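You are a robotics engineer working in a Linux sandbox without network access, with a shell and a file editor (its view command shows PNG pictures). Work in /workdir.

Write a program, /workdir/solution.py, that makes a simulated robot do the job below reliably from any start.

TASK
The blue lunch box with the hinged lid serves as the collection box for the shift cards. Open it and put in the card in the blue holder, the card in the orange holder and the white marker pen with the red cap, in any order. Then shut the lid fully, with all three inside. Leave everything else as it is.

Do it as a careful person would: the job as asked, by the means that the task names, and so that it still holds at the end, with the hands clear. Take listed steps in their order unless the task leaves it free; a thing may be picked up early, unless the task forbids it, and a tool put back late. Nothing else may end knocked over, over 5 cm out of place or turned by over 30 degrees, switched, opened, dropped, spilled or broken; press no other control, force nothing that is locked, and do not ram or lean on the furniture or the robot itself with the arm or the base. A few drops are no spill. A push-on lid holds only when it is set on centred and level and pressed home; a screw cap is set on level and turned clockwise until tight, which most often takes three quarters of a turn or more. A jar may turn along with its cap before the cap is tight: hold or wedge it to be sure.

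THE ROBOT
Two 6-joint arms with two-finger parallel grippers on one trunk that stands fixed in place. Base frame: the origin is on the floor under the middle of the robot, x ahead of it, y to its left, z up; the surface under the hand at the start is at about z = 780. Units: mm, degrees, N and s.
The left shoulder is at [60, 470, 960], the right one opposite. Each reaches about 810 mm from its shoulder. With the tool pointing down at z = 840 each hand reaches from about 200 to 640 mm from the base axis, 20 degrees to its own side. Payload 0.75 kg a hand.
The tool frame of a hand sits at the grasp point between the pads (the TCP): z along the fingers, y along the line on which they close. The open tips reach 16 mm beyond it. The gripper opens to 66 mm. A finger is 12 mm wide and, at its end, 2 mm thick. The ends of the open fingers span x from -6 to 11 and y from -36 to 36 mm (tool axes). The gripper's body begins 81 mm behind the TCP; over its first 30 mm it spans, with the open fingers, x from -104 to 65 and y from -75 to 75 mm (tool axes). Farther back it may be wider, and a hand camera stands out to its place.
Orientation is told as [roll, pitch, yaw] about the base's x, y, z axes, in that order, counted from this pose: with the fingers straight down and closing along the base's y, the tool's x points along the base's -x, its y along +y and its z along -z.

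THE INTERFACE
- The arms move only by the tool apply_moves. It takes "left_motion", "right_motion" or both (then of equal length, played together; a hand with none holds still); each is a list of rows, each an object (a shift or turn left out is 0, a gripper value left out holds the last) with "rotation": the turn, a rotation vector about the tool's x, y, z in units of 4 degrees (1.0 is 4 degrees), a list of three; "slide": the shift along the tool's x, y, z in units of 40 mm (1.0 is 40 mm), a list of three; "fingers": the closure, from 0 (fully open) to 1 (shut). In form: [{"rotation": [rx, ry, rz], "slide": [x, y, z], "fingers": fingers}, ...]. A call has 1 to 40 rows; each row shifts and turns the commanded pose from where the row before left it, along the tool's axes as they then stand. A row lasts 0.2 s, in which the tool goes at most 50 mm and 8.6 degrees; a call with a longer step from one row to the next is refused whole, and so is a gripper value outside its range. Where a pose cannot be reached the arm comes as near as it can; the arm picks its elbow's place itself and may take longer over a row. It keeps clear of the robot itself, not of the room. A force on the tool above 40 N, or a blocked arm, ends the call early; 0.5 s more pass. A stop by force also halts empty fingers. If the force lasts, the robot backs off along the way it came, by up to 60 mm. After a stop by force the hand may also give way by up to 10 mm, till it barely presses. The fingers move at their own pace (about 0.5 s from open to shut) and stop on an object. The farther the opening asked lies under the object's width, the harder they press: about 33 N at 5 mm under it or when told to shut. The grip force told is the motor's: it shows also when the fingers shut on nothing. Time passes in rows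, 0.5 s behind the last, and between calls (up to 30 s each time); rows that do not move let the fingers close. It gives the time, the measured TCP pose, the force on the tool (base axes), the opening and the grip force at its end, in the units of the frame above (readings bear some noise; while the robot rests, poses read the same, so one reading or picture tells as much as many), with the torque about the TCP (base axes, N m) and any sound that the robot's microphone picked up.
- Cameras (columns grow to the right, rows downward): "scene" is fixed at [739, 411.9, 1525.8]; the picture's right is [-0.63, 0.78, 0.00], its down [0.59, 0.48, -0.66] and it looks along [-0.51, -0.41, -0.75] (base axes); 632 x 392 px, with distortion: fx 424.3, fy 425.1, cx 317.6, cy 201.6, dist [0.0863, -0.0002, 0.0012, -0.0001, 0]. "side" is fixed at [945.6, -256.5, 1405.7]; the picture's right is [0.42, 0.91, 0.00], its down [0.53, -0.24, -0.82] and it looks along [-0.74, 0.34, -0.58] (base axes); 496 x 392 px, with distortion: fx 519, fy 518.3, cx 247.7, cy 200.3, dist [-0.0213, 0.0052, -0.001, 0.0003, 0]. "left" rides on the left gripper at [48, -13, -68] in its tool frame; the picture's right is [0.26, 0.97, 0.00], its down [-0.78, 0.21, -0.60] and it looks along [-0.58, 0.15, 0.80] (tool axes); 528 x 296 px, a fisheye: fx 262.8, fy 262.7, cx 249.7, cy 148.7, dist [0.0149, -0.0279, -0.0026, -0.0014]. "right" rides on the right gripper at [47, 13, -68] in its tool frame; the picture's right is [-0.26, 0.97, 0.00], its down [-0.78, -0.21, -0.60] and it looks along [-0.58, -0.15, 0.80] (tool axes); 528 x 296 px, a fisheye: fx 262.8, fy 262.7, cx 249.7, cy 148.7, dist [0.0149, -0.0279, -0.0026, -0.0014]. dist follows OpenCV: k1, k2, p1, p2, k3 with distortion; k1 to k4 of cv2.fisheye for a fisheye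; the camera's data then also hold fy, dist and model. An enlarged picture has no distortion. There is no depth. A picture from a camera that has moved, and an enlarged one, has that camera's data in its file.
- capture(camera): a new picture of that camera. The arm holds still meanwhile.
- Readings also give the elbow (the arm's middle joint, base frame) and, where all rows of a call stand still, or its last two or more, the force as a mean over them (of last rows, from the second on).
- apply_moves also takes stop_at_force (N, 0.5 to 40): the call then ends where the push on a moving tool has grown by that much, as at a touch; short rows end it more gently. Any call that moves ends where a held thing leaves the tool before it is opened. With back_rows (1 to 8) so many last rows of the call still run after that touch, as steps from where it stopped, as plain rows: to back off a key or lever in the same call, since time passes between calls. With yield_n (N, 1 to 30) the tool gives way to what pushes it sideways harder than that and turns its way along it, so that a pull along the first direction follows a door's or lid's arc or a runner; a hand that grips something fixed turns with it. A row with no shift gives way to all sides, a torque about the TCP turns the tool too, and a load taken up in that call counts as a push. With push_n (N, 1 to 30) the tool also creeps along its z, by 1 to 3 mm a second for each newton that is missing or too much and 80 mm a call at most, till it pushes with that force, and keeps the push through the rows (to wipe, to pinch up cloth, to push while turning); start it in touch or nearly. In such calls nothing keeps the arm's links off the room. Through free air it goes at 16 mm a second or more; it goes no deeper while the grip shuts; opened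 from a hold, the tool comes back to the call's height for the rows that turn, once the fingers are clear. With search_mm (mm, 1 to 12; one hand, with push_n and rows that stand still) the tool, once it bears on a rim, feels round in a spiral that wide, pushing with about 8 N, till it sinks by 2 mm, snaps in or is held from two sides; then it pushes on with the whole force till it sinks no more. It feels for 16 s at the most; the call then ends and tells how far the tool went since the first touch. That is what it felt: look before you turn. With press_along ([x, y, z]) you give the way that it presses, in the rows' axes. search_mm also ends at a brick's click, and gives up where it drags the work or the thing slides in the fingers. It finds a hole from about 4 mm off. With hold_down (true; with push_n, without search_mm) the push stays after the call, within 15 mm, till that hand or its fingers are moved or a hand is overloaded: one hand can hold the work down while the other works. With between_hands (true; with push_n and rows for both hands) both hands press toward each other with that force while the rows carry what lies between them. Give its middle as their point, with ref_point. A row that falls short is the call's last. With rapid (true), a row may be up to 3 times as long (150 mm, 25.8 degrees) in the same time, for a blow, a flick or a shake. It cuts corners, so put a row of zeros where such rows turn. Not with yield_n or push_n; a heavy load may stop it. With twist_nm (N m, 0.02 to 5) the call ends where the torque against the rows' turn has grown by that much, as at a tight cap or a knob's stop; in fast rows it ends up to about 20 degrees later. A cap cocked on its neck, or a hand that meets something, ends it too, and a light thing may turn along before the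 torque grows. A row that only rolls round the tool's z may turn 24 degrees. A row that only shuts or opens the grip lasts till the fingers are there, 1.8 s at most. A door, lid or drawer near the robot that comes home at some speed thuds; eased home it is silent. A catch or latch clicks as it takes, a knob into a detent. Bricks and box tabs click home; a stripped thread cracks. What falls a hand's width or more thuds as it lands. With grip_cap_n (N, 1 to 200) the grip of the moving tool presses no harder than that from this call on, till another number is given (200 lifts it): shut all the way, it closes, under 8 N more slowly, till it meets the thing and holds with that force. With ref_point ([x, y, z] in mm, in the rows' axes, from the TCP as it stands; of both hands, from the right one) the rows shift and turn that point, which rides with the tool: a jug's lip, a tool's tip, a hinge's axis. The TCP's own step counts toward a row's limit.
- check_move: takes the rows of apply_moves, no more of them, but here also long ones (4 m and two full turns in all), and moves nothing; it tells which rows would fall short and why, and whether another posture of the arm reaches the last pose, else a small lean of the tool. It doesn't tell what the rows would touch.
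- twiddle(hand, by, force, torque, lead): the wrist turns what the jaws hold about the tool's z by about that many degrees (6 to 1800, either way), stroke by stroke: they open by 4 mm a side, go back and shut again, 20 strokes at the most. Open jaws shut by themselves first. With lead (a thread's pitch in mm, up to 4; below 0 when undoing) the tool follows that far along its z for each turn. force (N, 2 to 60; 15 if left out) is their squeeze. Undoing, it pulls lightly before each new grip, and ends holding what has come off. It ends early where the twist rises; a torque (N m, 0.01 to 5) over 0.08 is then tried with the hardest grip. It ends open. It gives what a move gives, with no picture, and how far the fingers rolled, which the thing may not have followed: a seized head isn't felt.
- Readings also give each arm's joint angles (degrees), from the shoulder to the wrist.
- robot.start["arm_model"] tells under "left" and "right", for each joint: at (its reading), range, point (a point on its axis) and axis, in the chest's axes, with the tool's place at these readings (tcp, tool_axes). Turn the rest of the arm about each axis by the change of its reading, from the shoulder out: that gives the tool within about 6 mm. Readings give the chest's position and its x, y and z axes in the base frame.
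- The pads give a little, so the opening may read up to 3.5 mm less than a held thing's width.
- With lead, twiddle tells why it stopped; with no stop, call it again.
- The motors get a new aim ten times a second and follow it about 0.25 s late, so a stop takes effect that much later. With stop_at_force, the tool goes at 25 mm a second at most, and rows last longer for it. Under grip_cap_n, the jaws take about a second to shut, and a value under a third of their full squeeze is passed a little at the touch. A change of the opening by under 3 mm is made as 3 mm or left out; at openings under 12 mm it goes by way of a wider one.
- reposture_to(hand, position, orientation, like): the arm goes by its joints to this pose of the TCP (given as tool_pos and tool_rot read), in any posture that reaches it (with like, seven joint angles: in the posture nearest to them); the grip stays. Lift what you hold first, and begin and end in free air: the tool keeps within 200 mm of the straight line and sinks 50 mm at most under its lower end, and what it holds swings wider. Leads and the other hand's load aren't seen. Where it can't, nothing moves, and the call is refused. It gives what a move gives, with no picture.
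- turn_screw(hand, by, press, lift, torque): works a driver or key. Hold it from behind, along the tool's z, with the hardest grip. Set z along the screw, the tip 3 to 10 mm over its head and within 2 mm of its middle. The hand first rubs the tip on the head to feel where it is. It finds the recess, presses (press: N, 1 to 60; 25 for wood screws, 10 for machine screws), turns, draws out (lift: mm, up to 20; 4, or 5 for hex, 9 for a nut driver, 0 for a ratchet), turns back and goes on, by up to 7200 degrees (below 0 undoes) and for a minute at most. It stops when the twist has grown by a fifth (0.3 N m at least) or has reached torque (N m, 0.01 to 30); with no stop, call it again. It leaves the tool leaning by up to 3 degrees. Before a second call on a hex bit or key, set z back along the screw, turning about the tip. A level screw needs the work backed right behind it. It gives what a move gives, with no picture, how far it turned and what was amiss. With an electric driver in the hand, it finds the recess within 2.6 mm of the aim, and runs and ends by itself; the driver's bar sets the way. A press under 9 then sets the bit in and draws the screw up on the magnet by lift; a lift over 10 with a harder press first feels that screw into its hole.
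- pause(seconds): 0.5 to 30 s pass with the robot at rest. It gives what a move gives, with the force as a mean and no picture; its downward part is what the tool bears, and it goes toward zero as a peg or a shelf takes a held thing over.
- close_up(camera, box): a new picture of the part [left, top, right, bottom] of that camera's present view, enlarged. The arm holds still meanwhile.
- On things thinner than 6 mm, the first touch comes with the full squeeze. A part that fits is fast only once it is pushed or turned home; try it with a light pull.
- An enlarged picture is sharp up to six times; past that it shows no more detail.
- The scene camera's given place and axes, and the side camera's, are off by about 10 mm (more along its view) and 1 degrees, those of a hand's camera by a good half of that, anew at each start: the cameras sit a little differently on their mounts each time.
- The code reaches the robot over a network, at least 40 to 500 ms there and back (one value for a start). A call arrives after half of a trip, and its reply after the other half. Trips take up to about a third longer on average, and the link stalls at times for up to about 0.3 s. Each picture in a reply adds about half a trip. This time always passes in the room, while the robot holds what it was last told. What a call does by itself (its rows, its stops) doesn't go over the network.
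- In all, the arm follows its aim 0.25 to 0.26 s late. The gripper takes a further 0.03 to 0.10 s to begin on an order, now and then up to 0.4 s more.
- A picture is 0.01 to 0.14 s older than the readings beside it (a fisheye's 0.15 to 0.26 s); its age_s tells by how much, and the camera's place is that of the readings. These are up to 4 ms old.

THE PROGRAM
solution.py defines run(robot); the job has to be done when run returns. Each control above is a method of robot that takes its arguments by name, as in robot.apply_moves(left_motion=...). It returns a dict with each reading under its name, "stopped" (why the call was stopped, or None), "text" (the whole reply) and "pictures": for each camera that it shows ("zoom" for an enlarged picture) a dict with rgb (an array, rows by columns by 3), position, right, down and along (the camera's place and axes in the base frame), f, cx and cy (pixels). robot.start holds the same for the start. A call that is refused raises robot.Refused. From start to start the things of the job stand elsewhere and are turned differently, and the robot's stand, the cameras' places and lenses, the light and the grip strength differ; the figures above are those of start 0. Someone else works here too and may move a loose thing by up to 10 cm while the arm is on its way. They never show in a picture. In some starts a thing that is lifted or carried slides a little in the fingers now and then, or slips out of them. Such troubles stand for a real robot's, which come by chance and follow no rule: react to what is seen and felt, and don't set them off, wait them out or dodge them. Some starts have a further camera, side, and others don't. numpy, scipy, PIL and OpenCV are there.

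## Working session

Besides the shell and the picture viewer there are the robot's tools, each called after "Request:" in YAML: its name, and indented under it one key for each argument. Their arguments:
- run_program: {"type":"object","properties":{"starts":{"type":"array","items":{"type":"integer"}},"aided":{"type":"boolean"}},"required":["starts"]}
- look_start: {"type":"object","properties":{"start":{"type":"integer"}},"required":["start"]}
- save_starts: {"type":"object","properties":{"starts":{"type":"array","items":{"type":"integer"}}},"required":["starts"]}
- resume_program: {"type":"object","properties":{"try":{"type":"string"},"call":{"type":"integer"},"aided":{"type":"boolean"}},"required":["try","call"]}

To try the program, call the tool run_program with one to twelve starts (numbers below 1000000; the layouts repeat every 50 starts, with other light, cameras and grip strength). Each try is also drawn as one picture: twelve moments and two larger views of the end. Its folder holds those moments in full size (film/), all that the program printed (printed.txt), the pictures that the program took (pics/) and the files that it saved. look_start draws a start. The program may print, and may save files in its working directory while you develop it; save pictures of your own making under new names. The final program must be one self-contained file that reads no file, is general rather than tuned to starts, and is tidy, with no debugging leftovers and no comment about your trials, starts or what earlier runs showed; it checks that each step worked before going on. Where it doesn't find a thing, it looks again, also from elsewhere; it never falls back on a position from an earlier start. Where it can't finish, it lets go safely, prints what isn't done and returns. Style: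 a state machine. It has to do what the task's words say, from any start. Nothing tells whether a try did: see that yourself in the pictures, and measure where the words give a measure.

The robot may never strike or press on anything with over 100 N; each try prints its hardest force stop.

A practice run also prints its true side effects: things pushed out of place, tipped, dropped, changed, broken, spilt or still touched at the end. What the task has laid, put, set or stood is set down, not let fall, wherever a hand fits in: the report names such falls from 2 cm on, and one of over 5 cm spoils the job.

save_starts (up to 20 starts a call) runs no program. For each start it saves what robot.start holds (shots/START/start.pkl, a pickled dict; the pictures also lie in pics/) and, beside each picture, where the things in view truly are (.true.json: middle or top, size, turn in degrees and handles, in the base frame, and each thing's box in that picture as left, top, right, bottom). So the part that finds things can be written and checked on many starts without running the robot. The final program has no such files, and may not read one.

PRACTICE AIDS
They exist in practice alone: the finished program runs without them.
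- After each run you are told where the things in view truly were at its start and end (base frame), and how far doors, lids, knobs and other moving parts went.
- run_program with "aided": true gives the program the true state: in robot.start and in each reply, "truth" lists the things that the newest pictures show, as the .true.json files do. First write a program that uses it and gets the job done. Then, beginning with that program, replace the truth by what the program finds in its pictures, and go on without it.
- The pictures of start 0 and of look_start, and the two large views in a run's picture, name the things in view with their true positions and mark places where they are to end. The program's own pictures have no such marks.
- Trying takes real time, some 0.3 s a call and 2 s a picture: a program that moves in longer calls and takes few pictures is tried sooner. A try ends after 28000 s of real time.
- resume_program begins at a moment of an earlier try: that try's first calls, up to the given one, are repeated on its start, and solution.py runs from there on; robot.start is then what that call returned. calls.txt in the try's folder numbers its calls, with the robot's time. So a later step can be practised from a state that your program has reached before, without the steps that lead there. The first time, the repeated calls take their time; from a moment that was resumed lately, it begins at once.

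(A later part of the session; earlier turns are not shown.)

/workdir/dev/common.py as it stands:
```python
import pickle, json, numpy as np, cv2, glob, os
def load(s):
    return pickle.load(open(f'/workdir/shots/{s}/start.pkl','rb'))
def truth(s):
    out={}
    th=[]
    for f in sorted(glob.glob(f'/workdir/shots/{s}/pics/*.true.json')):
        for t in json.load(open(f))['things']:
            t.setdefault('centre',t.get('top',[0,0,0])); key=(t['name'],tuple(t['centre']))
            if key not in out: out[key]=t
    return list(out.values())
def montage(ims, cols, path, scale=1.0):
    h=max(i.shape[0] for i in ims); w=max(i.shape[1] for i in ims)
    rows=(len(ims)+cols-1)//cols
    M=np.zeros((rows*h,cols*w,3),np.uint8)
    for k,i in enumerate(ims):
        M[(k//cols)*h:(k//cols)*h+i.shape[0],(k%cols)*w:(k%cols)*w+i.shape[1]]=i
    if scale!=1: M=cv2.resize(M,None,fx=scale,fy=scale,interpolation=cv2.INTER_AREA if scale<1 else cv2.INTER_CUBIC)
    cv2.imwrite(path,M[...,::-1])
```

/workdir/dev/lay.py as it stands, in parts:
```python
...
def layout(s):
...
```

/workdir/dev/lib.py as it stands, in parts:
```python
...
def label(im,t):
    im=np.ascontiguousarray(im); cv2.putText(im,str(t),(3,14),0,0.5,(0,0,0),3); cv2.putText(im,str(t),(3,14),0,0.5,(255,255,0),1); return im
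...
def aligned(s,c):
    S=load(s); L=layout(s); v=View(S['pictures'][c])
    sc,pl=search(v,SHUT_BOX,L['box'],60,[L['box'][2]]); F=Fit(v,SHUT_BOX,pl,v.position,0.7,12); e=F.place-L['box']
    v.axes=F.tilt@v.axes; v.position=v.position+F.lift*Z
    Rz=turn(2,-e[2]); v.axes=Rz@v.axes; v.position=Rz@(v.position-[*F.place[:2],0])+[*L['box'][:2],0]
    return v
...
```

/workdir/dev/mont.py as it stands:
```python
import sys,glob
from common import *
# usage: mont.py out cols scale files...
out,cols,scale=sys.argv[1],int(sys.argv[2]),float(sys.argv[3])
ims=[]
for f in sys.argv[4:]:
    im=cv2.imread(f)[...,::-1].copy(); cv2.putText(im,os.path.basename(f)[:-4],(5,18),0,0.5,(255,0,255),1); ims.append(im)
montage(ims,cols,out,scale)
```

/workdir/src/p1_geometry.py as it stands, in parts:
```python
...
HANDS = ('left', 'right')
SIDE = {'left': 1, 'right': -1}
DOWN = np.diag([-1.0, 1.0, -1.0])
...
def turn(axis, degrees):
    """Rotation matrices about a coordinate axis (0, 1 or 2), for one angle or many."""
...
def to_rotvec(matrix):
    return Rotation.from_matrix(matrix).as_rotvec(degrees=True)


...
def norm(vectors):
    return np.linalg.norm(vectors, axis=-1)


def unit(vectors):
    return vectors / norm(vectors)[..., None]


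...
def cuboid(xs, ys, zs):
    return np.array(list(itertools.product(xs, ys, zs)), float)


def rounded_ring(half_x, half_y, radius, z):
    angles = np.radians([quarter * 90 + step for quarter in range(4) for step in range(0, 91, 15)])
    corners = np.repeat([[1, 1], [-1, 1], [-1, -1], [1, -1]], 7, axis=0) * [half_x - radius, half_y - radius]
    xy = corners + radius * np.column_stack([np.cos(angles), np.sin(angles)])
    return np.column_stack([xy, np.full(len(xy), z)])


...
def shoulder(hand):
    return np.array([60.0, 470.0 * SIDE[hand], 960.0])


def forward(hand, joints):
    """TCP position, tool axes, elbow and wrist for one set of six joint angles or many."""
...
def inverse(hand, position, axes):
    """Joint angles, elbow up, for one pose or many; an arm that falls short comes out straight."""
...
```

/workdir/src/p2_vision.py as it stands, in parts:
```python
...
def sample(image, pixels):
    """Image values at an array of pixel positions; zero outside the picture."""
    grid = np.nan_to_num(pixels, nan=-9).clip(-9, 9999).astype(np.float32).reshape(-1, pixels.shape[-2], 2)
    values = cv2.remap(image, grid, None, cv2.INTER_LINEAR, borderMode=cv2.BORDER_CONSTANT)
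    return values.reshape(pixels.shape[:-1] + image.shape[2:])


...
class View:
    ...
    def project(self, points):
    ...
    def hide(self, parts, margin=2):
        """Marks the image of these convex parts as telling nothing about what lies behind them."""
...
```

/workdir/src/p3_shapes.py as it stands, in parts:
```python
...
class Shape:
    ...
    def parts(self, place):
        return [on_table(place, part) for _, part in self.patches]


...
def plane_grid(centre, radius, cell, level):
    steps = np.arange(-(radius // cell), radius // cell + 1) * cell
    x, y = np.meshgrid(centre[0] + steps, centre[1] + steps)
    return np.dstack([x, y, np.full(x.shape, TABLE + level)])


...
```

View /workdir/start0/pics/000_scene.png

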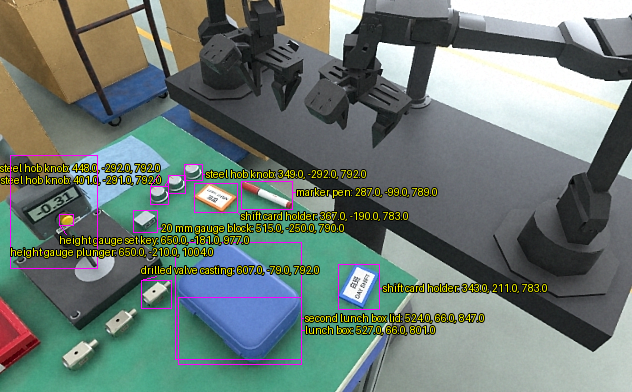

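```bash
cd /workdir; python dev/lay.py; cat runs/010_start0/printed.txt | head -60
```

```text
0 box [ 527   66 -180] lip (562, 664) ctr (617, 710) | B [ 343  211 -168] (383, 737) O [ 367 -190  -82] (727, 415) P [287 -99 -80] (612, 434) G [ 650. -210.]
1 box [ 392   33 -179] lip (508, 563) ctr (549, 602) | B [527 213  50] (533, 827) O [ 367 -153 -159] (694, 441) P [223  29  89] (470, 524) G [ 600. -210.]
2 box [552  17 -93] lip (718, 638) ctr (668, 692) | B [ 437  159 -157] (488, 733) O [ 414 -234   66] (787, 425) P [ 402 -140  -18] (699, 475) G [ 650. -260.]
3 box [493 -33 178] lip (615, 567) ctr (663, 615) | B [391 239  -7] (403, 782) O [ 371 -177  -95] (717, 427) P [334  74  47] (481, 609) G [ 650. -210.]
4 box [497  31  17] lip (658, 729) ctr (619, 664) | B [542 303  72] (510, 910) O [ 343  -99 -112] (635, 466) P [ 247   67 -156] (444, 568) G [ 600. -160.]
5 box [360   4  -9] lip (606, 595) ctr (554, 561) | B [425 184 107] (463, 748) O [ 339 -174 -123] (701, 406) P [247 -39 -86] (542, 469) G [ 600. -210.]
6 box [371  66 177] lip (463, 590) ctr (509, 619) | B [374 258 -30] (378, 792) O [ 253 -185 -137] (682, 344) P [219 -52  83] (545, 447) G [ 600. -210.]
7 box [ 395   10 -180] lip (528, 545) ctr (569, 585) | B [251 148 -21] (374, 646) O [ 388 -174  -36] (722, 441) P [274 -65 -70] (576, 458) G [ 600. -210.]
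8 box [480  16 -91] lip (674, 586) ctr (618, 642) | B [ 412  149 -135] (476, 712) O [ 477 -180  146] (772, 507) P [295 -96 147] (612, 441) G [ 650. -260.]
9 box [ 508  -87 -109] lip (757, 526) ctr (715, 589) | B [551 119  11] (603, 766) O [ 466 -230  180] (809, 471) P [325  61 169] (487, 593) G [ 600. -260.]
10 box [ 473   51 -177] lip (542, 617) ctr (588, 664) | B [382 229  37] (402, 769) O [ 338 -152   31] (681, 422) P [300 126   1] (419, 642) G [ 600. -160.]
11 box [447   4 -97] lip (659, 549) ctr (605, 611) | B [ 519  195 -168] (535, 808) O [ 293 -194  177] (703, 361) P [251  16 101] (492, 522) G [ 600. -260.]
12 box [533 166 -93] lip (603, 731) ctr (562, 792) | B [408 307  73] (384, 851) O [ 391 -103 -111] (661, 494) P [364 160  96] (434, 699) G [ 650. -160.]
13 box [456 -27 174] lip (585, 553) ctr (635, 594) | B [412 196 123] (446, 753) O [ 392 -192   -1] (740, 433) P [ 248   -8 -142] (513, 498) G [ 600. -210.]
14 box [ 477   16 -177] lip (571, 591) ctr (616, 640) | B [650 153 -63] (669, 858) O [ 460 -174   76] (758, 497) P [ 320 -121   -6] (645, 435) G [ 600. -260.]
15 box [ 440   99 -180] lip (480, 645) ctr (531, 684) | B [ 550  254 -176] (535, 874) O [313 -70 167] (596, 473) P [ 284  210 -156] (343, 715) G [ 600. -160.]
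16 box [522 -26   2] lip (729, 698) ctr (677, 640) | B [ 667  203 -175] (663, 906) O [ 340 -194 -137] (720, 393) P [276 110 106] (419, 618) G [ 600. -210.]
17 box [479 127 -88] lip (593, 671) ctr (541, 729) | B [476 278   6] (458, 855) O [ 327 -178  -81] (700, 395) P [ 294   71 -151] (462, 589) G [ 600. -210.]
18 box [449  49  12] lip (615, 707) ctr (573, 648) | B [489 262  17] (476, 848) O [ 362 -168  -18] (705, 427) P [320  -9 -94] (545, 529) G [ 700. -210.]
19 box [ 482  -11 -178] lip (595, 573) ctr (639, 623) | B [563 196 -47] (572, 834) O [ 443 -191 -158] (763, 473) P [ 337 -138 -104] (668, 432) G [ 600. -260.]
20 box [440  57  80] lip (518, 717) ctr (561, 649) | B [676 215  92] (666, 921) O [528 -91 -11] (730, 602) P [343 -96 -42] (632, 469) G [ 600. -210.]
21 box [ 513   68 -167] lip (566, 644) ctr (605, 702) | B [671 179 -39] (676, 891) O [ 340 -105   33] (639, 460) P [347 138 130] (438, 672) G [ 600. -210.]
22 box [ 490   51 -180] lip (549, 630) ctr (600, 675) | B [473 218 163] (483, 802) O [ 346  -98 -137] (635, 469) P [321  34 107] (508, 567) G [ 650. -210.]
23 box [ 527   60 -180] lip (567, 659) ctr (621, 706) | B [443 252   0] (440, 817) O [394 -75 176] (639, 517) P [379 124  75] (470, 674) G [ 600. -160.]
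24 box [ 375  -40 -180] lip (563, 492) ctr (599, 533) | B [342 141 101] (433, 672) O [ 302 -253  134] (762, 325) P [266 -15 -91] (526, 499) G [ 600. -260.]
25 box [ 448   10 -180] lip (556, 573) ctr (601, 617) | B [292 208  37] (349, 716) O [ 436 -163  -65] (736, 485) P [288 -81 107] (596, 450) G [ 650. -210.]
26 box [496   2   3] lip (690, 697) ctr (639, 642) | B [482 212 148] (494, 802) O [ 318 -121    4] (644, 434) P [299  -7 -59] (533, 521) G [ 650. -210.]
27 box [621  31  86] lip (673, 807) ctr (712, 751) | B [392 156 143] (456, 708) O [ 414 -236 -175] (789, 424) P [ 294 -160   92] (672, 388) G [ 650. -260.]
28 box [440 -17 173] lip (567, 553) ctr (617, 590) | B [448 199 -84] (473, 773) O [ 353 -199  -45] (730, 399) P [285 -52  60] (568, 474) G [ 650. -210.]
29 box [499  68 -91] lip (646, 636) ctr (594, 694) | B [410 261 158] (407, 810) O [ 437 -162 -138] (735, 486) P [303 -91 -37] (611, 450) G [ 600. -210.]
30 box [ 563  -40 -180] lip (665, 606) ctr (716, 661) | B [592 154 109] (618, 820) O [ 377 -276  173] (810, 371) P [413  86  14] (521, 658) G [ 600. -260.]
31 box [435 175  -9] lip (543, 777) ctr (477, 746) | B [247 279  52] (267, 771) O [ 255 -112   47] (613, 407) P [ 255  103 -144] (415, 605) G [ 600. -160.]
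32 box [ 527   71 -155] lip (587, 646) ctr (614, 714) | B [541 259  41] (525, 873) O [ 406 -152 -144] (711, 469) P [329  75 162] (477, 607) G [ 650. -160.]
33 box [366  31  -6] lip (586, 622) ctr (535, 586) | B [472 232  31] (475, 813) O [ 345 -201  161] (729, 391) P [222  45  74] (454, 539) G [ 600. -210.]
34 box [525 146   2] lip (628, 821) ctr (566, 771) | B [645 242 -79] (627, 921) O [ 333 -152 -120] (679, 419) P [ 318   93 -127] (456, 619) G [ 600. -210.]
35 box [398  -9 179] lip (546, 531) ctr (586, 571) | B [450 168  67] (493, 747) O [ 385 -182 -133] (728, 434) P [248  -8 -57] (513, 498) G [ 600. -210.]
36 box [524 187   7] lip (603, 857) ctr (543, 804) | B [ 636  428 -173] (577, 1066) O [326 100 -78] (455, 629) P [333 340 -54] (302, 854) G None
37 box [ 456   10 -180] lip (560, 577) ctr (606, 622) | B [ 429  199 -109] (457, 764) O [ 334 -203  -17] (726, 382) P [ 309  -37 -108] (564, 499) G [ 650. -210.]
38 box [ 453    9 -169] lip (572, 564) ctr (605, 620) | B [338 199  81] (388, 724) O [ 285 -143  -13] (652, 396) P [270  55   0] (465, 565) G [ 600. -210.]
39 box [547  73 -93] lip (674, 672) ctr (628, 729) | B [453 222   2] (464, 795) O [ 323 -216    0] (734, 365) P [298  59 -38] (474, 580) G [ 600. -210.]
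[598.  66. 824.] [-1. -0. -0.]
ready t 8.4 err [ 1.6 -0.3  2. ] q [ 54.  39.  80. -23.  50.  68.] F [3.1, -4.5, 5.2] stop None lid -0.0 box ([527.0, 66.0, 801.0], -90.0, 0) []
touch 142 t 16.5 err [-1.6 -1.3  2.9] q [ 52.  41.  75. -22.  52.  64.] F [-14.6, 16.9, 2.5] stop None lid -0.0 box ([528.0, 65.0, 801.0], -90.0, 0) []
(68, 3) t 17.6 err [-1.8  0.3 -1.7] q [ 52.  41.  75. -22.  53.  64.] F [6.3, -8.4, -7.8] stop None lid 0.2 box ([528.0, 65.0, 802.0], -90.0, 0) []
(68, 6) t 19.2 err [-1.1 -1.   1.1] q [ 52.  40.  74. -21.  54.  63.] F [-2.4, 2.8, -9.8] stop None lid -0.0 box ([530.0, 65.0, 801.0], -90.0, 0) []
(68, 12) t 21.0 err [-0.5  0.3  1.9] q [ 52.  39.  73. -21.  56.  62.] F [-1.7, 2.1, -9.1] stop None lid -0.0 box ([532.0, 65.0, 801.0], -90.0, 0) []
back t 27.2 err [-0.9 -0.7  3.8] q [ 54.  39.  79. -23.  51.  67.] F [2.8, -3.5, 5.8] stop None lid -0.0 box ([534.0, 63.0, 801.0], -89.0, 0) []
ready t 33.8 err [ 0.9 -1.6  3. ] q [ 57.  39.  83. -38.  45.  82.] F [2.4, -4.3, 6.4] stop None lid -0.0 box ([534.0, 63.0, 801.0], -89.0, 0) []
touch 144 t 40.7 err [-0.2 -0.4  3. ] q [ 55.  41.  80. -37.  45.  78.] F [-12.3, 16.4, 3.2] stop None lid -0.0 box ([534.0, 63.0, 801.0], -89.0, 0) []
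(58, 3) t 41.8 err [-0.9 -0.6  1.3] q [ 55.  41.  80. -36.  46.  77.] F [-1.7, 1.5, -9.8] stop None lid 2.1 box ([534.0, 63.0, 801.0], -89.0, 0) []
(58, 6) t 43.2 err [ 0.4 -0.6  2.1] q [ 54.  40.  79. -36.  47.  76.] F [-2.6, 2.4, -10.4] stop None lid 4.9 box ([536.0, 62.0, 802.0], -89.0, 0) []
(58, 12) t 45.0 err [-0.3 -0.4  1.2] q [ 54.  39.  78. -35.  49.  74.] F [-2.3, 3.3, -10.4] stop None lid 10.0 box ([538.0, 62.0, 801.0], -89.0, 0) []
back t 50.2 err [2.3 0.7 3.8] q [ 56.  39.  83. -39.  45.  82.] F [11.4, -17.8, -6.1] stop None lid -0.0 box ([538.0, 62.0, 801.0], -89.0, 0) []
ready t 57.1 err [ 0.9 -1.   2.6] q [ 58.  40.  86. -53.  44.  95.] F [-0.8, -0.2, 5.3] stop None lid -0.0 box ([538.0, 62.0, 801.0], -89.0, 0) []
touch 146 t 63.2 err [ 1.6 -2.1  5.2] q [ 56.  41.  83. -51.  43.  91.] F [-8.9, 13.0, 4.6] stop None lid -0.0 box ([539.0, 62.0, 801.0], -89.0, 0) []
(50, 3) t 64.3 err [-0.3 -0.6  2.6] q [ 57.  40.  83. -50.  44.  90.] F [10.8, -17.4, -9.6] stop None lid 0.3 box ([539.0, 62.0, 802.0], -89.0, 0) []
(50, 6) t 65.5 err [1.2 0.7 1.4] q [ 56.  40.  83. -49.  45.  89.] F [-1.6, 2.0, -10.2] stop None lid 2.5 box ([542.0, 62.0, 801.0], -89.0, 0) []
(50, 12) t 67.2 err [-0.5 -1.   2.4] q [ 56.  39.  82. -48.  46.  86.] F [-0.8, 1.8, -9.4] stop None lid 8.6 box ([542.0, 62.0, 801.0], -89.0, 0) []
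(50, 20) t 70.2 err [ 0.8 -0.1  3.8] q [ 56.  37.  83. -55.  46.  92.] F [12.1, -19.1, -6.7] stop None lid 17.1 box ([545.0, 62.0, 801.0], -90.0, 0) []
(50, 30) t 72.5 err [-0.3 -0.7  2.5] q [ 57.  36.  84. -65.  47.  99.] F [9.6, -12.7, -6.8] stop None lid 25.9 box ([548.0, 62.0, 801.0], -90.0, 0) []
(50, 40) t 74.9 err [ 0.4 -0.2  2.2] q [ 57.  37.  83. -74.  49. 105.] F [-11.1, 16.5, 2.7] stop None lid 35.3 box ([551.0, 62.0, 801.0], -90.0, 0) []
(50, 50) t 78.0 err [-0.1 -0.7  1. ] q [ 55.  37.  79. -72.  48. 100.] F [-12.3, 13.4, 1.3] stop None lid 44.7 box ([553.0, 62.0, 801.0], -91.0, 0) []
(50, 60) t 80.6 err [ 0.1 -1.   4.2] q [ 53.  38.  74. -68.  48.  94.] F [-14.1, 15.5, 2.3] stop None lid 55.8 box ([554.0, 62.0, 801.0], -90.0, 0) []
(50, 70) t 83.1 err [2.2 0.6 2.2] q [ 51.  40.  68. -66.  47.  89.] F [-16.0, 17.2, 0.3] stop None lid 66.7 box ([554.0, 62.0, 801.0], -90.0, 0) []
(50, 80) t 86.2 err [ 1.1 -0.7  2.7] q [ 49.  43.  61. -63.  47.  83.] F [-16.6, 19.8, -0.2] stop None lid 78.4 box ([554.0, 62.0, 801.0], -90.0, 0) []
(50, 90) t 88.8 err [1.6 0.4 1.5] q [ 47.  48.  54. -59.  48.  77.] F [-20.6, 20.0, -1.4] stop None lid 105.0 box ([554.0, 62.0, 801.0], -90.0, 0) []
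(50, 95) t 90.3 err [1.9 0.1 1.2] q [ 46.  50.  49. -57.  48.  74.] F [-21.7, 20.9, -1.5] stop None lid 105.0 box ([554.0, 62.0, 801.0], -90.0, 0) []
 t 92.5 err [2.4 1.1 5. ] q [ 49.  41.  60. -59.  49.  79.] F [19.9, -20.9, -1.9] stop None lid 105.0 box ([554.0, 62.0, 801.0], -90.0, 0) []
560 t 103.5 err [ 0.1 -1.2 -3.2] q [-0. 43. 56.  1. 82. -0.] F [-24.6, -0.3, -1.3] stop None lid 105.0 box ([554.0, 62.0, 801.0], -90.0, 0) []
575 t 104.6 err [ 0.1 -1.2 -3.6] q [-0. 47. 47.  1. 86. -0.] F [-32.4, 0.9, -4.5] stop None lid 105.0 box ([554.0, 62.0, 801.0], -90.0, 0) []
585 t 105.8 err [-0.2 -1.  -4.1] q [-0. 51. 41.  1. 89. -0.] F [-32.9, 0.0, -5.7] stop None lid 105.0 box ([554.0, 62.0, 801.0], -90.0, 0) []
592 t 106.8 err [ 0.5 -1.2 -3.7] q [-0. 54. 34.  1. 92. -0.] F [-35.8, -0.1, -4.8] stop None lid 105.0 box ([554.0, 62.0, 801.0], -90.0, 0) []
598 t 107.8 err [ 0.6 -1.2 -3.9] q [-0. 57. 28.  1. 95.  0.] F [-34.4, -0.6, -4.5] stop None lid 105.0 box ([554.0, 62.0, 801.0], -90.0, 0) []
560 t 109.9 err [ 0.4 -1.  -3. ] q [-0. 42. 56.  1. 82. -0.] F [30.6, -0.8, 0.5] stop None lid 105.0 box ([554.0, 62.0, 801.0], -90.0, 0) []
```

```bash
cd /workdir; cat > dev/t_over.py <<'E'
from lib import *
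import sys
ims=[]
for s in map(int,sys.argv[1:]):
    S=load(s); ims.append(label(S['pictures']['scene']['rgb'].copy(),s))
montage(ims,3,'/workdir/tmp/m.png',0.8)
E
python dev/t_over.py 16 26 34 4 14 20 2 29 21; python - <<'E'
import sys; sys.path.insert(0,'/workdir/dev')
from common import *
print([ (s,list(load(s)['pictures'])) for s in range(40) if 'side' not in load(s)['pictures']])
E
```

```text
[]
```

View /workdir/tmp/m.png

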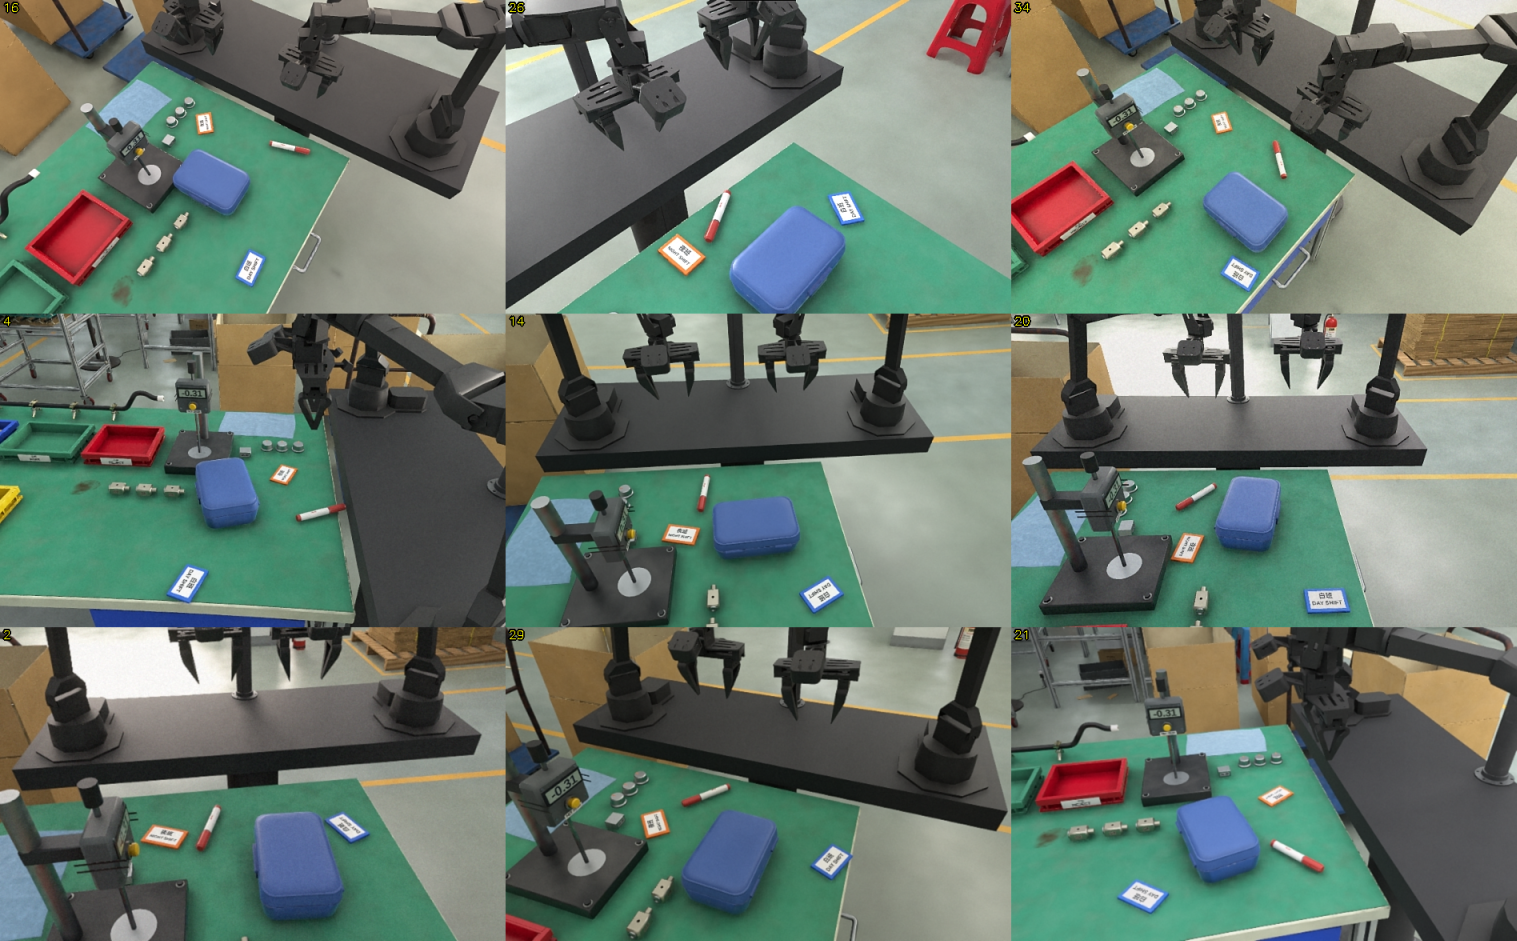

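```bash
cd /workdir; cat > dev/exp012.py <<'E'
import pickle
def rpy(r): return Rotation.from_euler('xyz',r,degrees=True).as_matrix()@DOWN
def run(robot):
    rng=np.random.default_rng(int(abs(robot.start['left_tool_pos'][0])*10)); log=[]
    cmd={}
    for h in HANDS:
        p=np.array([170,260*SIDE[h],1060.]); r=robot.reposture_to(hand=h,position=p.tolist(),orientation=[0,0,0])
        print(h,r['text'][:200].replace('\n',' | '),r[h+'_tool_pos'],r[h+'_tool_rot'],r[h+'_joint angles'],inverse(h,p,DOWN).round(1))
        cmd[h]=inverse(h,p,DOWN)
    def go(h,q,step):
        nonlocal r
        a,A=forward(h,cmd[h])[:2]; b,B=forward(h,q)[:2]
        n=int(np.ceil(max(np.abs(q-cmd[h]).sum()/7.5,norm(b-a)/step,1)))
        P,R=forward(h,np.linspace(cmd[h],q,n+1))[:2]
        rows=[{'rotation':(to_rotvec(R[i].T@R[i+1])/4).tolist(),'slide':(R[i].T@(P[i+1]-P[i])/40).tolist()} for i in range(n)]
        q0=inverse(h,np.array(r[h+'_tool_pos']),rpy(r[h+'_tool_rot']))
        for i in range(0,n,40):
            r=robot.apply_moves(**{h+'_motion':rows[i:i+40]})
            if r['stopped']: print('STOP',r['text'][:300])
        q1=inverse(h,np.array(r[h+'_tool_pos']),rpy(r[h+'_tool_rot']))
        log.append((h,q0,cmd[h],q,q1,step,r[h+'_wrist_force'],np.delete(r[h+'_joint angles'],2))); cmd[h]=q
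    for h in HANDS:
        for k in range(14 if h=='left' else 7):
            while True:
                p=np.array([rng.uniform(280,660),rng.uniform(20,330),rng.uniform(930,1010)]) if h=='left' else np.array([rng.uniform(280,400),rng.uniform(-280,60),rng.uniform(930,1010)])
                R=rpy([rng.uniform(-25,25),rng.uniform(-25,25),0])@turn(2,rng.uniform(-70,70)); q=inverse(h,p,R)
                if q[2]>45 and q[4]>25 and abs(q[5])<150 and q[1]<62: break
            go(h,q,25)
            go(h,inverse(h,p-[0,0,25],R),8); go(h,inverse(h,p+[*rng.uniform(-20,20,2),-15],R),8)
        go(h,inverse(h,np.array([170,260*SIDE[h],1060.]),DOWN),25); print(h,r[h+'_tool_pos'],r[h+'_tool_rot'])
        r=robot.reposture_to(hand=h,position=[170,260*SIDE[h],1060.],orientation=[0,0,0]); print(h,r[h+'_tool_pos'],r[h+'_tool_rot'],r['time_s'])
    pickle.dump(log,open('log.pkl','wb'))
    pics={c:robot.capture(camera=c) for c in robot.start['pictures']}
    pickle.dump(pics,open('pics.pkl','wb'))
E
cat src/p1_geometry.py dev/exp012.py > solution.py
```

```text
(no output)
```

Request:
run_program:
  starts: [0,1,4]
  aided: true

```text
start 0: the program ran to its end; ended at 180 s after 73 calls; force stops 0; side effects: none; picture: runs/012_start0/film.png
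truly, at the start (base frame, mm): second lunch box lid middle [524.0, 66.0, 847.0], turned to -0.0 degrees (shut 0.0, open 105.0); shift card holder middle [343.0, 211.0, 783.0], turned -168.0 degrees; shift card holder middle [367.0, -190.0, 783.0], turned -82.0 degrees; marker pen middle [287.0, -99.0, 789.0], turned -80.0 degrees; steel hob knob middle [349.0, -292.0, 792.0], turned 176.0 degrees; steel hob knob middle [401.0, -291.0, 792.0], turned -180.0 degrees; lunch box middle [527.0, 66.0, 801.0], turned -90.0 degrees; steel hob knob middle [448.0, -292.0, 792.0], turned -177.0 degrees; height gauge set key middle [650.0, -181.0, 977.0], slid to -0.0 (shut 0.0, open 5.0); height gauge plunger middle [650.0, -210.0, 1004.0], slid to -0.0 (shut 0.0, open 60.0); 20 mm gauge block middle [515.0, -250.0, 790.0], turned -176.0 degrees; drilled valve casting middle [607.0, -79.0, 792.0], turned 180.0 degrees
truly, at the end (base frame, mm): second lunch box lid middle [524.0, 66.0, 847.0], turned to -0.0 degrees (shut 0.0, open 105.0); shift card holder middle [343.0, 211.0, 783.0], turned -168.0 degrees; shift card holder middle [367.0, -190.0, 783.0], turned -82.0 degrees; marker pen middle [287.0, -99.0, 789.0], turned -80.0 degrees; steel hob knob middle [349.0, -292.0, 792.0], turned 176.0 degrees; steel hob knob middle [401.0, -291.0, 792.0], turned -180.0 degrees; steel hob knob middle [448.0, -292.0, 792.0], turned -177.0 degrees; 20 mm gauge block middle [515.0, -250.0, 790.0], turned -176.0 degrees
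truly, parts that move: second lunch box lid turns from 0 (shut) to 105 (open) degrees: -0 at the start, -0 to -0 on the way, -0 at the end; height gauge set key slides from 0 (shut) to 5 (open) mm: -0 at the start, -0 to -0 on the way, -0 at the end; height gauge plunger slides from 0 (shut) to 60 (open) mm: -0 at the start, -0 to -0 on the way, -0 at the end; main bench right drawer slides from 0 (shut) to 320 (open) mm: 0 at the start, 0 to 0 on the way, 0 at the end
left time_s: 1.6 | left_tool_pos: [172.6, 258.0, 1055.9] | left_tool_rot: [1.2, 0.5, 0.1] | left_wrist_force: [6.7, -10.1, 7.1] | left_wrist_torque: [0.41, 0.16, -0.05] | left_width: 66.1 | left_finger_force: 0.0 | left [172.6, 258.0, 1055.9] [1.2, 0.5, 0.1] [62.1, -21.7, 0.0, 112.7, -0.1, 90.3, 62.2] [ 62.4 -23.2 113.1  -0.   90.1  62.4]
right time_s: 3.6 | left_tool_pos: [171.3, 259.1, 1055.0] | left_tool_rot: [1.2, 0.5, 0.1] | left_wrist_force: [7.0, -9.6, 5.1] | left_wrist_torque: [0.26, 0.03, -0.01] | left_width: 66.1 | left_finger_force: 0.1 | left_ [171.4, -258.0, 1055.3] [-1.2, 0.6, 0.0] [62.3, -21.8, 0.0, 112.8, 0.0, 90.3, 62.2] [ 62.4 -23.2 113.1   0.   90.1  62.4]
left [174.3, 255.5, 1055.9] [0.8, 0.7, 0.4]
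left [172.6, 257.5, 1054.8] [1.0, 0.6, 0.1] 120.9
right [170.6, -255.3, 1054.7] [-0.8, 0.7, 0.2]
right [169.9, -257.1, 1055.1] [-0.9, 0.7, 0.1] 178.3

start 1: the program ran to its end; ended at 174 s after 73 calls; force stops 0; side effects: none; picture: runs/012_start1/film.png
truly, at the start (base frame, mm): second lunch box lid middle [389.0, 32.0, 847.0], turned to -0.0 degrees (shut 0.0, open 105.0); shift card holder middle [527.0, 213.0, 783.0], turned 50.0 degrees; shift card holder middle [367.0, -153.0, 783.0], turned -159.0 degrees; marker pen middle [223.0, 29.0, 789.0], turned 89.0 degrees; lunch box middle [392.0, 32.0, 801.0], turned -89.0 degrees; steel hob knob middle [299.0, -292.0, 792.0], turned 176.0 degrees; steel hob knob middle [351.0, -291.0, 792.0], turned -180.0 degrees; height gauge set key middle [600.0, -181.0, 977.0], slid to -0.0 (shut 0.0, open 5.0); height gauge plunger middle [600.0, -210.0, 1004.0], slid to -0.0 (shut 0.0, open 60.0); steel hob knob middle [398.0, -292.0, 792.0], turned -177.0 degrees; 20 mm gauge block middle [465.0, -250.0, 790.0], turned -176.0 degrees; drilled valve casting middle [557.0, -6.0, 792.0], turned -180.0 degrees
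truly, at the end (base frame, mm): second lunch box lid middle [389.0, 32.0, 847.0], turned to -0.0 degrees (shut 0.0, open 105.0); shift card holder middle [527.0, 213.0, 783.0], turned 50.0 degrees; shift card holder middle [367.0, -153.0, 783.0], turned -159.0 degrees; marker pen middle [223.0, 29.0, 789.0], turned 89.0 degrees; steel hob knob middle [299.0, -292.0, 792.0], turned 176.0 degrees; steel hob knob middle [351.0, -291.0, 792.0], turned -180.0 degrees; steel hob knob middle [398.0, -292.0, 792.0], turned -177.0 degrees; 20 mm gauge block middle [465.0, -250.0, 790.0], turned -176.0 degrees; lunch box middle [392.0, 32.0, 801.0], turned -89.0 degrees; cotton rag middle [438.0, -452.0, 781.0], its own corners [[571.0, -363.0, 781.0], [315.0, -359.0, 782.0], [307.0, -531.0, 781.0], [564.0, -536.0, 781.0]], 100% lying open; height gauge plunger middle [600.0, -210.0, 1004.0], slid to -0.0 (shut 0.0, open 60.0); height gauge set key middle [600.0, -181.0, 977.0], slid to -0.0 (shut 0.0, open 5.0)
truly, parts that move: second lunch box lid turns from 0 (shut) to 105 (open) degrees: -0 at the start, -0 to -0 on the way, -0 at the end; height gauge set key slides from 0 (shut) to 5 (open) mm: -0 at the start, -0 to -0 on the way, -0 at the end; height gauge plunger slides from 0 (shut) to 60 (open) mm: -0 at the start, -0 to -0 on the way, -0 at the end; main bench right drawer slides from 0 (shut) to 320 (open) mm: 0 at the start, 0 to 0 on the way, 0 at the end
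left time_s: 1.5 | left_tool_pos: [172.2, 258.2, 1055.9] | left_tool_rot: [1.0, 0.4, 0.0] | left_wrist_force: [6.4, -9.8, 6.9] | left_wrist_torque: [0.32, 0.1, -0.04] | left_width: 66.0 | left_finger_force: 0.0 | left_j [172.2, 258.2, 1055.9] [1.0, 0.4, 0.0] [62.2, -21.8, 0.0, 112.8, -0.1, 90.2, 62.1] [ 62.4 -23.2 113.1  -0.   90.1  62.4]
right time_s: 3.2 | left_tool_pos: [171.3, 258.5, 1055.4] | left_tool_rot: [1.1, 0.5, 0.0] | left_wrist_force: [5.5, -9.8, 5.2] | left_wrist_torque: [0.2, 0.0, -0.02] | left_width: 66.0 | left_finger_force: 0.0 | left_jo [172.0, -258.3, 1054.8] [-1.3, 0.7, 0.1] [62.1, -21.6, 0.0, 112.9, 0.1, 90.3, 62.0] [ 62.4 -23.2 113.1   0.   90.1  62.4]
left [172.5, 256.0, 1054.7] [0.9, 0.1, 0.1]
left [171.7, 257.1, 1054.8] [0.9, 0.1, 0.2] 107.6
right [171.9, -258.0, 1053.6] [-1.0, 0.7, 0.1]
right [171.5, -258.4, 1053.6] [-1.1, 0.7, 0.1] 173.2

start 4: the program ran to its end; ended at 192 s after 73 calls; force stops 0; side effects: none; picture: runs/012_start4/film.png
truly, at the start (base frame, mm): second lunch box lid middle [500.0, 32.0, 847.0], turned to -0.0 degrees (shut 0.0, open 105.0); shift card holder middle [542.0, 303.0, 783.0], turned 72.0 degrees; shift card holder middle [343.0, -99.0, 783.0], turned -112.0 degrees; marker pen middle [247.0, 67.0, 789.0], turned -156.0 degrees; height gauge set key middle [600.0, -131.0, 977.0], slid to -0.0 (shut 0.0, open 5.0); height gauge plunger middle [600.0, -160.0, 1004.0], slid to -0.0 (shut 0.0, open 60.0); steel hob knob middle [299.0, -242.0, 792.0], turned 176.0 degrees; steel hob knob middle [351.0, -241.0, 792.0], turned -180.0 degrees; steel hob knob middle [398.0, -242.0, 792.0], turned -177.0 degrees; 20 mm gauge block middle [465.0, -200.0, 790.0], turned -176.0 degrees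; lunch box middle [497.0, 31.0, 801.0], turned 107.0 degrees
truly, at the end (base frame, mm): second lunch box lid middle [500.0, 32.0, 847.0], turned to -0.0 degrees (shut 0.0, open 105.0); shift card holder middle [542.0, 303.0, 783.0], turned 72.0 degrees; shift card holder middle [343.0, -99.0, 783.0], turned -112.0 degrees; marker pen middle [247.0, 67.0, 789.0], turned -156.0 degrees; steel hob knob middle [299.0, -242.0, 792.0], turned 176.0 degrees; steel hob knob middle [351.0, -241.0, 792.0], turned -180.0 degrees; steel hob knob middle [398.0, -242.0, 792.0], turned -177.0 degrees; 20 mm gauge block middle [465.0, -200.0, 790.0], turned -176.0 degrees; cotton rag middle [438.0, -402.0, 781.0], its own corners [[571.0, -313.0, 781.0], [315.0, -309.0, 782.0], [307.0, -481.0, 781.0], [564.0, -486.0, 781.0]], 100% lying open; height gauge plunger middle [600.0, -160.0, 1004.0], slid to -0.0 (shut 0.0, open 60.0)
truly, parts that move: second lunch box lid turns from 0 (shut) to 105 (open) degrees: -0 at the start, -0 to -0 on the way, -0 at the end; height gauge set key slides from 0 (shut) to 5 (open) mm: -0 at the start, -0 to -0 on the way, -0 at the end; height gauge plunger slides from 0 (shut) to 60 (open) mm: -0 at the start, -0 to -0 on the way, -0 at the end; main bench right drawer slides from 0 (shut) to 320 (open) mm: 0 at the start, 0 to 0 on the way, 0 at the end
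left time_s: 1.8 | left_tool_pos: [171.7, 258.4, 1056.0] | left_tool_rot: [1.1, 0.7, -0.1] | left_wrist_force: [5.7, -9.4, 6.6] | left_wrist_torque: [0.36, 0.22, 0.0] | left_width: 66.0 | left_finger_force: 0.1 | left_j [171.7, 258.4, 1056.0] [1.1, 0.7, -0.1] [62.2, -21.8, 0.0, 112.8, 0.1, 90.3, 62.0] [ 62.4 -23.2 113.1  -0.   90.1  62.4]
right time_s: 4.0 | left_tool_pos: [170.9, 258.9, 1055.1] | left_tool_rot: [1.1, 0.7, -0.2] | left_wrist_force: [5.8, -9.2, 6.0] | left_wrist_torque: [0.33, 0.2, -0.03] | left_width: 66.0 | left_finger_force: 0.0 | left_ [170.2, -257.2, 1054.8] [-1.3, 0.6, 0.0] [62.6, -21.7, 0.0, 112.9, 0.0, 90.2, 62.5] [ 62.4 -23.2 113.1   0.   90.1  62.4]
left [173.6, 255.2, 1057.5] [0.7, 0.7, -0.1]
left [171.2, 257.7, 1055.8] [1.0, 0.9, 0.0] 125.7
right [172.1, -259.0, 1054.1] [-0.9, 0.7, 0.2]
right [170.9, -258.8, 1053.9] [-1.1, 0.7, -0.1] 190.3
```

```bash
cd /workdir; cat > dev/t_band.py <<'E'
from lib import *
np.set_printoptions(precision=2,suppress=True,linewidth=160)
D=[]
for s in (0,1,4):
    for h,q0,c0,c,q1,step,F,qj in pickle.load(open(f'/workdir/runs/012_start{s}/log.pkl','rb')):
        p,R,E,W=forward(h,c); S=shoulder(h); u=unit((W-S)*[1,1,0]); v=np.cross(Z,u)
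        D.append(dict(s=s,h=h,q0=q0,c0=c0,c=c,q=q1,step=step,e=(E-S)@u/300,f=(W-E)@u/300,g=R[:,2]@u,gv=R[:,2]@v*SIDE[h],R=R,u=u))
for j in range(6):
  for sg in(1,-1):
    rows=[d for d in D if (d['q'][j]-d['q0'][j])*sg>0.35]
    y=np.array([d['c'][j]-d['q'][j] for d in rows]); A=np.array([[1,d['e'],d['f'],d['g'],d['gv'],d['step']>10] for d in rows],float)
    x=np.linalg.lstsq(A,y,rcond=None)[0]
    print(j,sg,len(rows),'mean %.2f sd %.2f'%(y.mean(),y.std()),x,'res %.2f'%(y-A@x).std(),'by arm',np.array([np.mean([r for r,d in zip(y-A@x,rows) if d['s']==s and d['h']==h]) for s in(0,1,4) for h in HANDS]))
E
python dev/t_band.py
```

```text
0 1 58 mean 0.17 sd 0.17 [-0.35 -0.1   0.55  0.16  0.06  0.03] res 0.16 by arm [ 0.05 -0.07 -0.13  0.02  0.11 -0.  ]
0 -1 58 mean -0.20 sd 0.14 [-0.35 -0.02  0.16  0.08 -0.11 -0.02] res 0.14 by arm [ 0.05  0.02 -0.11  0.04  0.02  0.09]
1 1 86 mean -0.23 sd 0.22 [ 1.25 -0.27 -1.42  0.08 -0.15  0.07] res 0.18 by arm [ 0.03 -0.06 -0.01  0.07 -0.13  0.19]
1 -1 52 mean -2.10 sd 0.40 [ 0.08 -1.44 -1.91 -0.37 -0.03  0.02] res 0.17 by arm [ 0.01  0.17 -0.07  0.04 -0.08  0.12]
2 1 123 mean 0.25 sd 0.33 [-0.04 -0.09  0.35  0.23 -0.09 -0.04] res 0.32 by arm [ 0.12 -0.08 -0.07 -0.26  0.22 -0.24]
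2 -1 62 mean -0.82 sd 0.31 [ 1.25 -0.2  -2.04 -0.18  0.21  0.03] res 0.29 by arm [-0.02  0.06 -0.09  0.01  0.19 -0.16]
3 1 50 mean 0.28 sd 0.20 [ 0.88 -0.01 -0.83  0.03 -0.69  0.08] res 0.15 by arm [ 0.06 -0.02  0.   -0.12  0.02 -0.01]
3 -1 52 mean -0.18 sd 0.19 [-0.44  0.07  0.37  0.14 -0.57 -0.11] res 0.13 by arm [ 0.05 -0.13  0.06 -0.02 -0.05  0.02]
4 1 80 mean 0.25 sd 0.23 [-0.56  0.06  0.83 -0.34 -0.12 -0.03] res 0.22 by arm [-0.04 -0.01  0.07 -0.01 -0.05  0.1 ]
4 -1 101 mean -0.30 sd 0.29 [-0.37  0.17 -0.02 -0.56  0.01  0.13] res 0.26 by arm [-0.09  0.04  0.13  0.13 -0.15  0.01]
5 1 76 mean 0.17 sd 0.23 [-0.21 -0.01  0.33  0.03 -0.    0.15] res 0.22 by arm [-0.12  0.06 -0.15  0.17  0.09  0.07]
5 -1 90 mean -0.26 sd 0.22 [-2.64 -0.36  2.71 -0.08  0.07 -0.13] res 0.20 by arm [ 0.03 -0.1  -0.13  0.16  0.01  0.03]
```

```bash
cd /workdir; cat >> dev/t_band.py <<'E'
print()
feat=[lambda d:0,lambda d:d['e']+d['f']+0.25*d['g'],lambda d:d['f']+0.25*d['g'],lambda d:d['gv'],lambda d:d['g'],lambda d:0]
for j in range(6):
  rows=[d for d in D if abs(d['q'][j]-d['q0'][j])>0.35]
  sg=np.array([np.sign(d['q'][j]-d['q0'][j]) for d in rows]); t=np.array([feat[j](d) for d in rows])
  y=np.array([d['c'][j]-d['q'][j] for d in rows]); A=np.column_stack([t*0+1,t,sg,sg*t*(j in(1,2))])
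  x=np.linalg.lstsq(A,y,rcond=None)[0]; print(j,x,(y-A@x).std(),t.min(),t.max())
E
python dev/t_band.py | tail -6
```

```text
0 [-0.02  0.    0.19  0.  ] 0.15417701006116027 0 0
1 [ 0.04 -0.94  0.37  0.52] 0.18579117985362878 0.7902179727419798 1.9072105257661414
2 [-0.04 -0.24 -0.35  0.92] 0.31736892501456554 0.809243856625261 1.0973565312215396
3 [ 0.01 -0.61  0.14  0.  ] 0.1476702782782366 -0.5107364344981731 0.4948720039620224
4 [-0.01 -0.48  0.26  0.  ] 0.2493071574525524 -0.40482801192840995 0.49402130902220526
5 [-0.05  0.    0.22  0.  ] 0.22309328982248022 0 0
```

```bash
cd /workdir; cat > dev/t_gauge2.py <<'E'
from lib import *
import time
def find_gauge(views):
    ring = rounded_ring(70, 80, 20, 30) + [0, -25, 0]
    marks = [('dark', ring[::2]), ('white', rounded_ring(22, 22, 22, 31)[::3]), ('dark', rounded_ring(48, 48, 48, 30)[::3]),
             ('dark', cuboid((-32, 0, 32), (-10, 10), (180, 250)))]
    grid = plane_grid((650, -100), 300, 8, 0).reshape(-1, 1, 3)
    score = np.zeros(len(grid))
    for view in views:
        for colour, points in marks:
            score += sample((view.maps[colour] - 0.5) * view.seen, view.project(grid + points)).mean(1)
    return score.max(), grid[score.argmax(), 0]
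for s in range(40):
    L=layout(s); V=[aligned(s,c) for c in('scene','side')]
    for v in V: v.hide(SHUT_BOX.parts(L['box']))
    line=f'{s:2d}'
    for vs in (V,V[:1],V[1:]):
        t=time.time(); sc,g=find_gauge(vs); line+=f' | {sc:.2f} '+str((g[:2]-(L['gauge'] if L['gauge'] is not None else 0)).astype(int))
    print(line,round(time.time()-t,2))
E
python dev/t_gauge2.py; python dev/mont.py tmp/m.png 2 1 runs/010_start0/pics/*left.png 2>&1 | tail -1; ls runs/010_start0/pics | head -30
```

```text
 0 | 1.84 [-8  6] | 1.68 [8 6] | 0.27 [-88  22] 0.04
 1 | 2.54 [-6  6] | 0.80 [-6  6] | 1.75 [-6 -2] 0.04
 2 | 2.07 [0 8] | 1.34 [0 8] | 0.85 [-16   0] 0.04
 3 | 1.19 [-8  6] | 0.16 [-32   6] | 1.07 [-8 14] 0.04
 4 | 3.21 [ 2 12] | 1.50 [-6 12] | 1.81 [10 12] 0.04
 5 | 2.25 [10  6] | 1.64 [10  6] | 0.81 [-46 -34] 0.04
 6 | 2.99 [2 6] | 1.77 [ 2 14] | 1.53 [-14  -2] 0.04
 7 | 1.60 [10  6] | 0.02 [-14  22] | 1.60 [10  6] 0.04
 8 | 3.42 [8 0] | 1.63 [8 8] | 1.88 [8 0] 0.04
 9 | 3.22 [2 8] | 1.40 [2 0] | 1.91 [2 8] 0.04
10 | 2.46 [-6  4] | 0.73 [-6  4] | 1.80 [-6 12] 0.04
11 | 3.32 [10  0] | 1.87 [10  0] | 1.52 [-6  8] 0.04
12 | 2.73 [ 0 -4] | 1.14 [ -8 -12] | 1.84 [ 8 12] 0.04
13 | 2.07 [ 2 -2] | 1.88 [ 2 -2] | 0.24 [-6 -2] 0.04
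14 | 2.50 [10  0] | 1.97 [2 8] | 0.66 [10  0] 0.04
15 | 3.63 [10  4] | 1.79 [ 2 12] | 1.94 [10  4] 0.04
16 | 2.27 [10 -2] | 1.72 [10  6] | 0.70 [-14 -10] 0.04
17 | 2.24 [10 14] | 0.52 [-22 -10] | 1.89 [10 -2] 0.04
18 | 1.70 [-10  14] | 0.16 [-346  206] | 1.70 [-10  14] 0.04
19 | 3.54 [2 8] | 1.80 [ 2 16] | 1.82 [2 8] 0.04
20 | 3.37 [10  6] | 1.68 [ 2 -2] | 1.73 [2 6] 0.04
21 | 2.95 [ 2 -2] | 1.35 [-6 14] | 1.83 [ 2 -2] 0.04
22 | 3.61 [ 8 -2] | 1.73 [ 0 -2] | 1.92 [ 8 -2] 0.04
23 | 2.58 [2 4] | 1.32 [2 4] | 1.40 [-6  4] 0.04
24 | 1.43 [2 0] | 1.43 [2 0] | 0.15 [-238  232] 0.04
25 | 1.86 [0 6] | 0.59 [ 8 22] | 1.37 [ 0 -2] 0.03
26 | 1.87 [8 6] | 0.04 [-272 -186] | 1.87 [8 6] 0.03
27 | 2.13 [8 8] | 1.80 [8 8] | 0.39 [-8  0] 0.03
28 | 2.81 [8 6] | 1.76 [ 0 -2] | 1.25 [0 6] 0.03
29 | 3.53 [ 2 -2] | 1.79 [ 2 -2] | 1.75 [-6  6] 0.03
30 | 3.45 [10  8] | 1.76 [2 0] | 1.78 [10  8] 0.04
31 | 2.01 [-6 12] | 1.75 [10  4] | 0.34 [-14  20] 0.04
32 | 1.97 [-8  4] | 1.69 [ 0 12] | 0.33 [-8  4] 0.03
33 | 1.57 [10 14] | 0.00 [-174 -146] | 1.57 [10 14] 0.03
34 | 3.35 [2 6] | 1.79 [10 14] | 1.80 [10 -2] 0.03
35 | 1.68 [-6  6] | 0.24 [-222  222] | 1.66 [-6  6] 0.03
36 | 2.50 [602 -12] | 1.58 [610 -12] | 1.22 [618 -12] 0.03
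37 | 1.95 [8 6] | 1.87 [8 6] | 0.21 [-64  30] 0.03
38 | 2.59 [2 6] | 1.74 [ 2 14] | 1.01 [-6  6] 0.03
39 | 2.74 [ 2 14] | 1.09 [-6 -2] | 1.73 [10 14] 0.03
000_left.json
000_left.png
000_right.json
000_right.png
000_scene.json
000_scene.png
000_side.json
000_side.png
016_zoom.json
016_zoom.png
017_left.json
017_left.png
035_zoom.json
035_zoom.png
036_left.json
036_left.png
053_zoom.json
053_zoom.png
054_left.json
054_left.png
059_zoom.json
059_zoom.png
060_left.json
060_left.png
066_zoom.json
066_zoom.png
067_left.json
067_left.png
075_left.json
075_left.png
```

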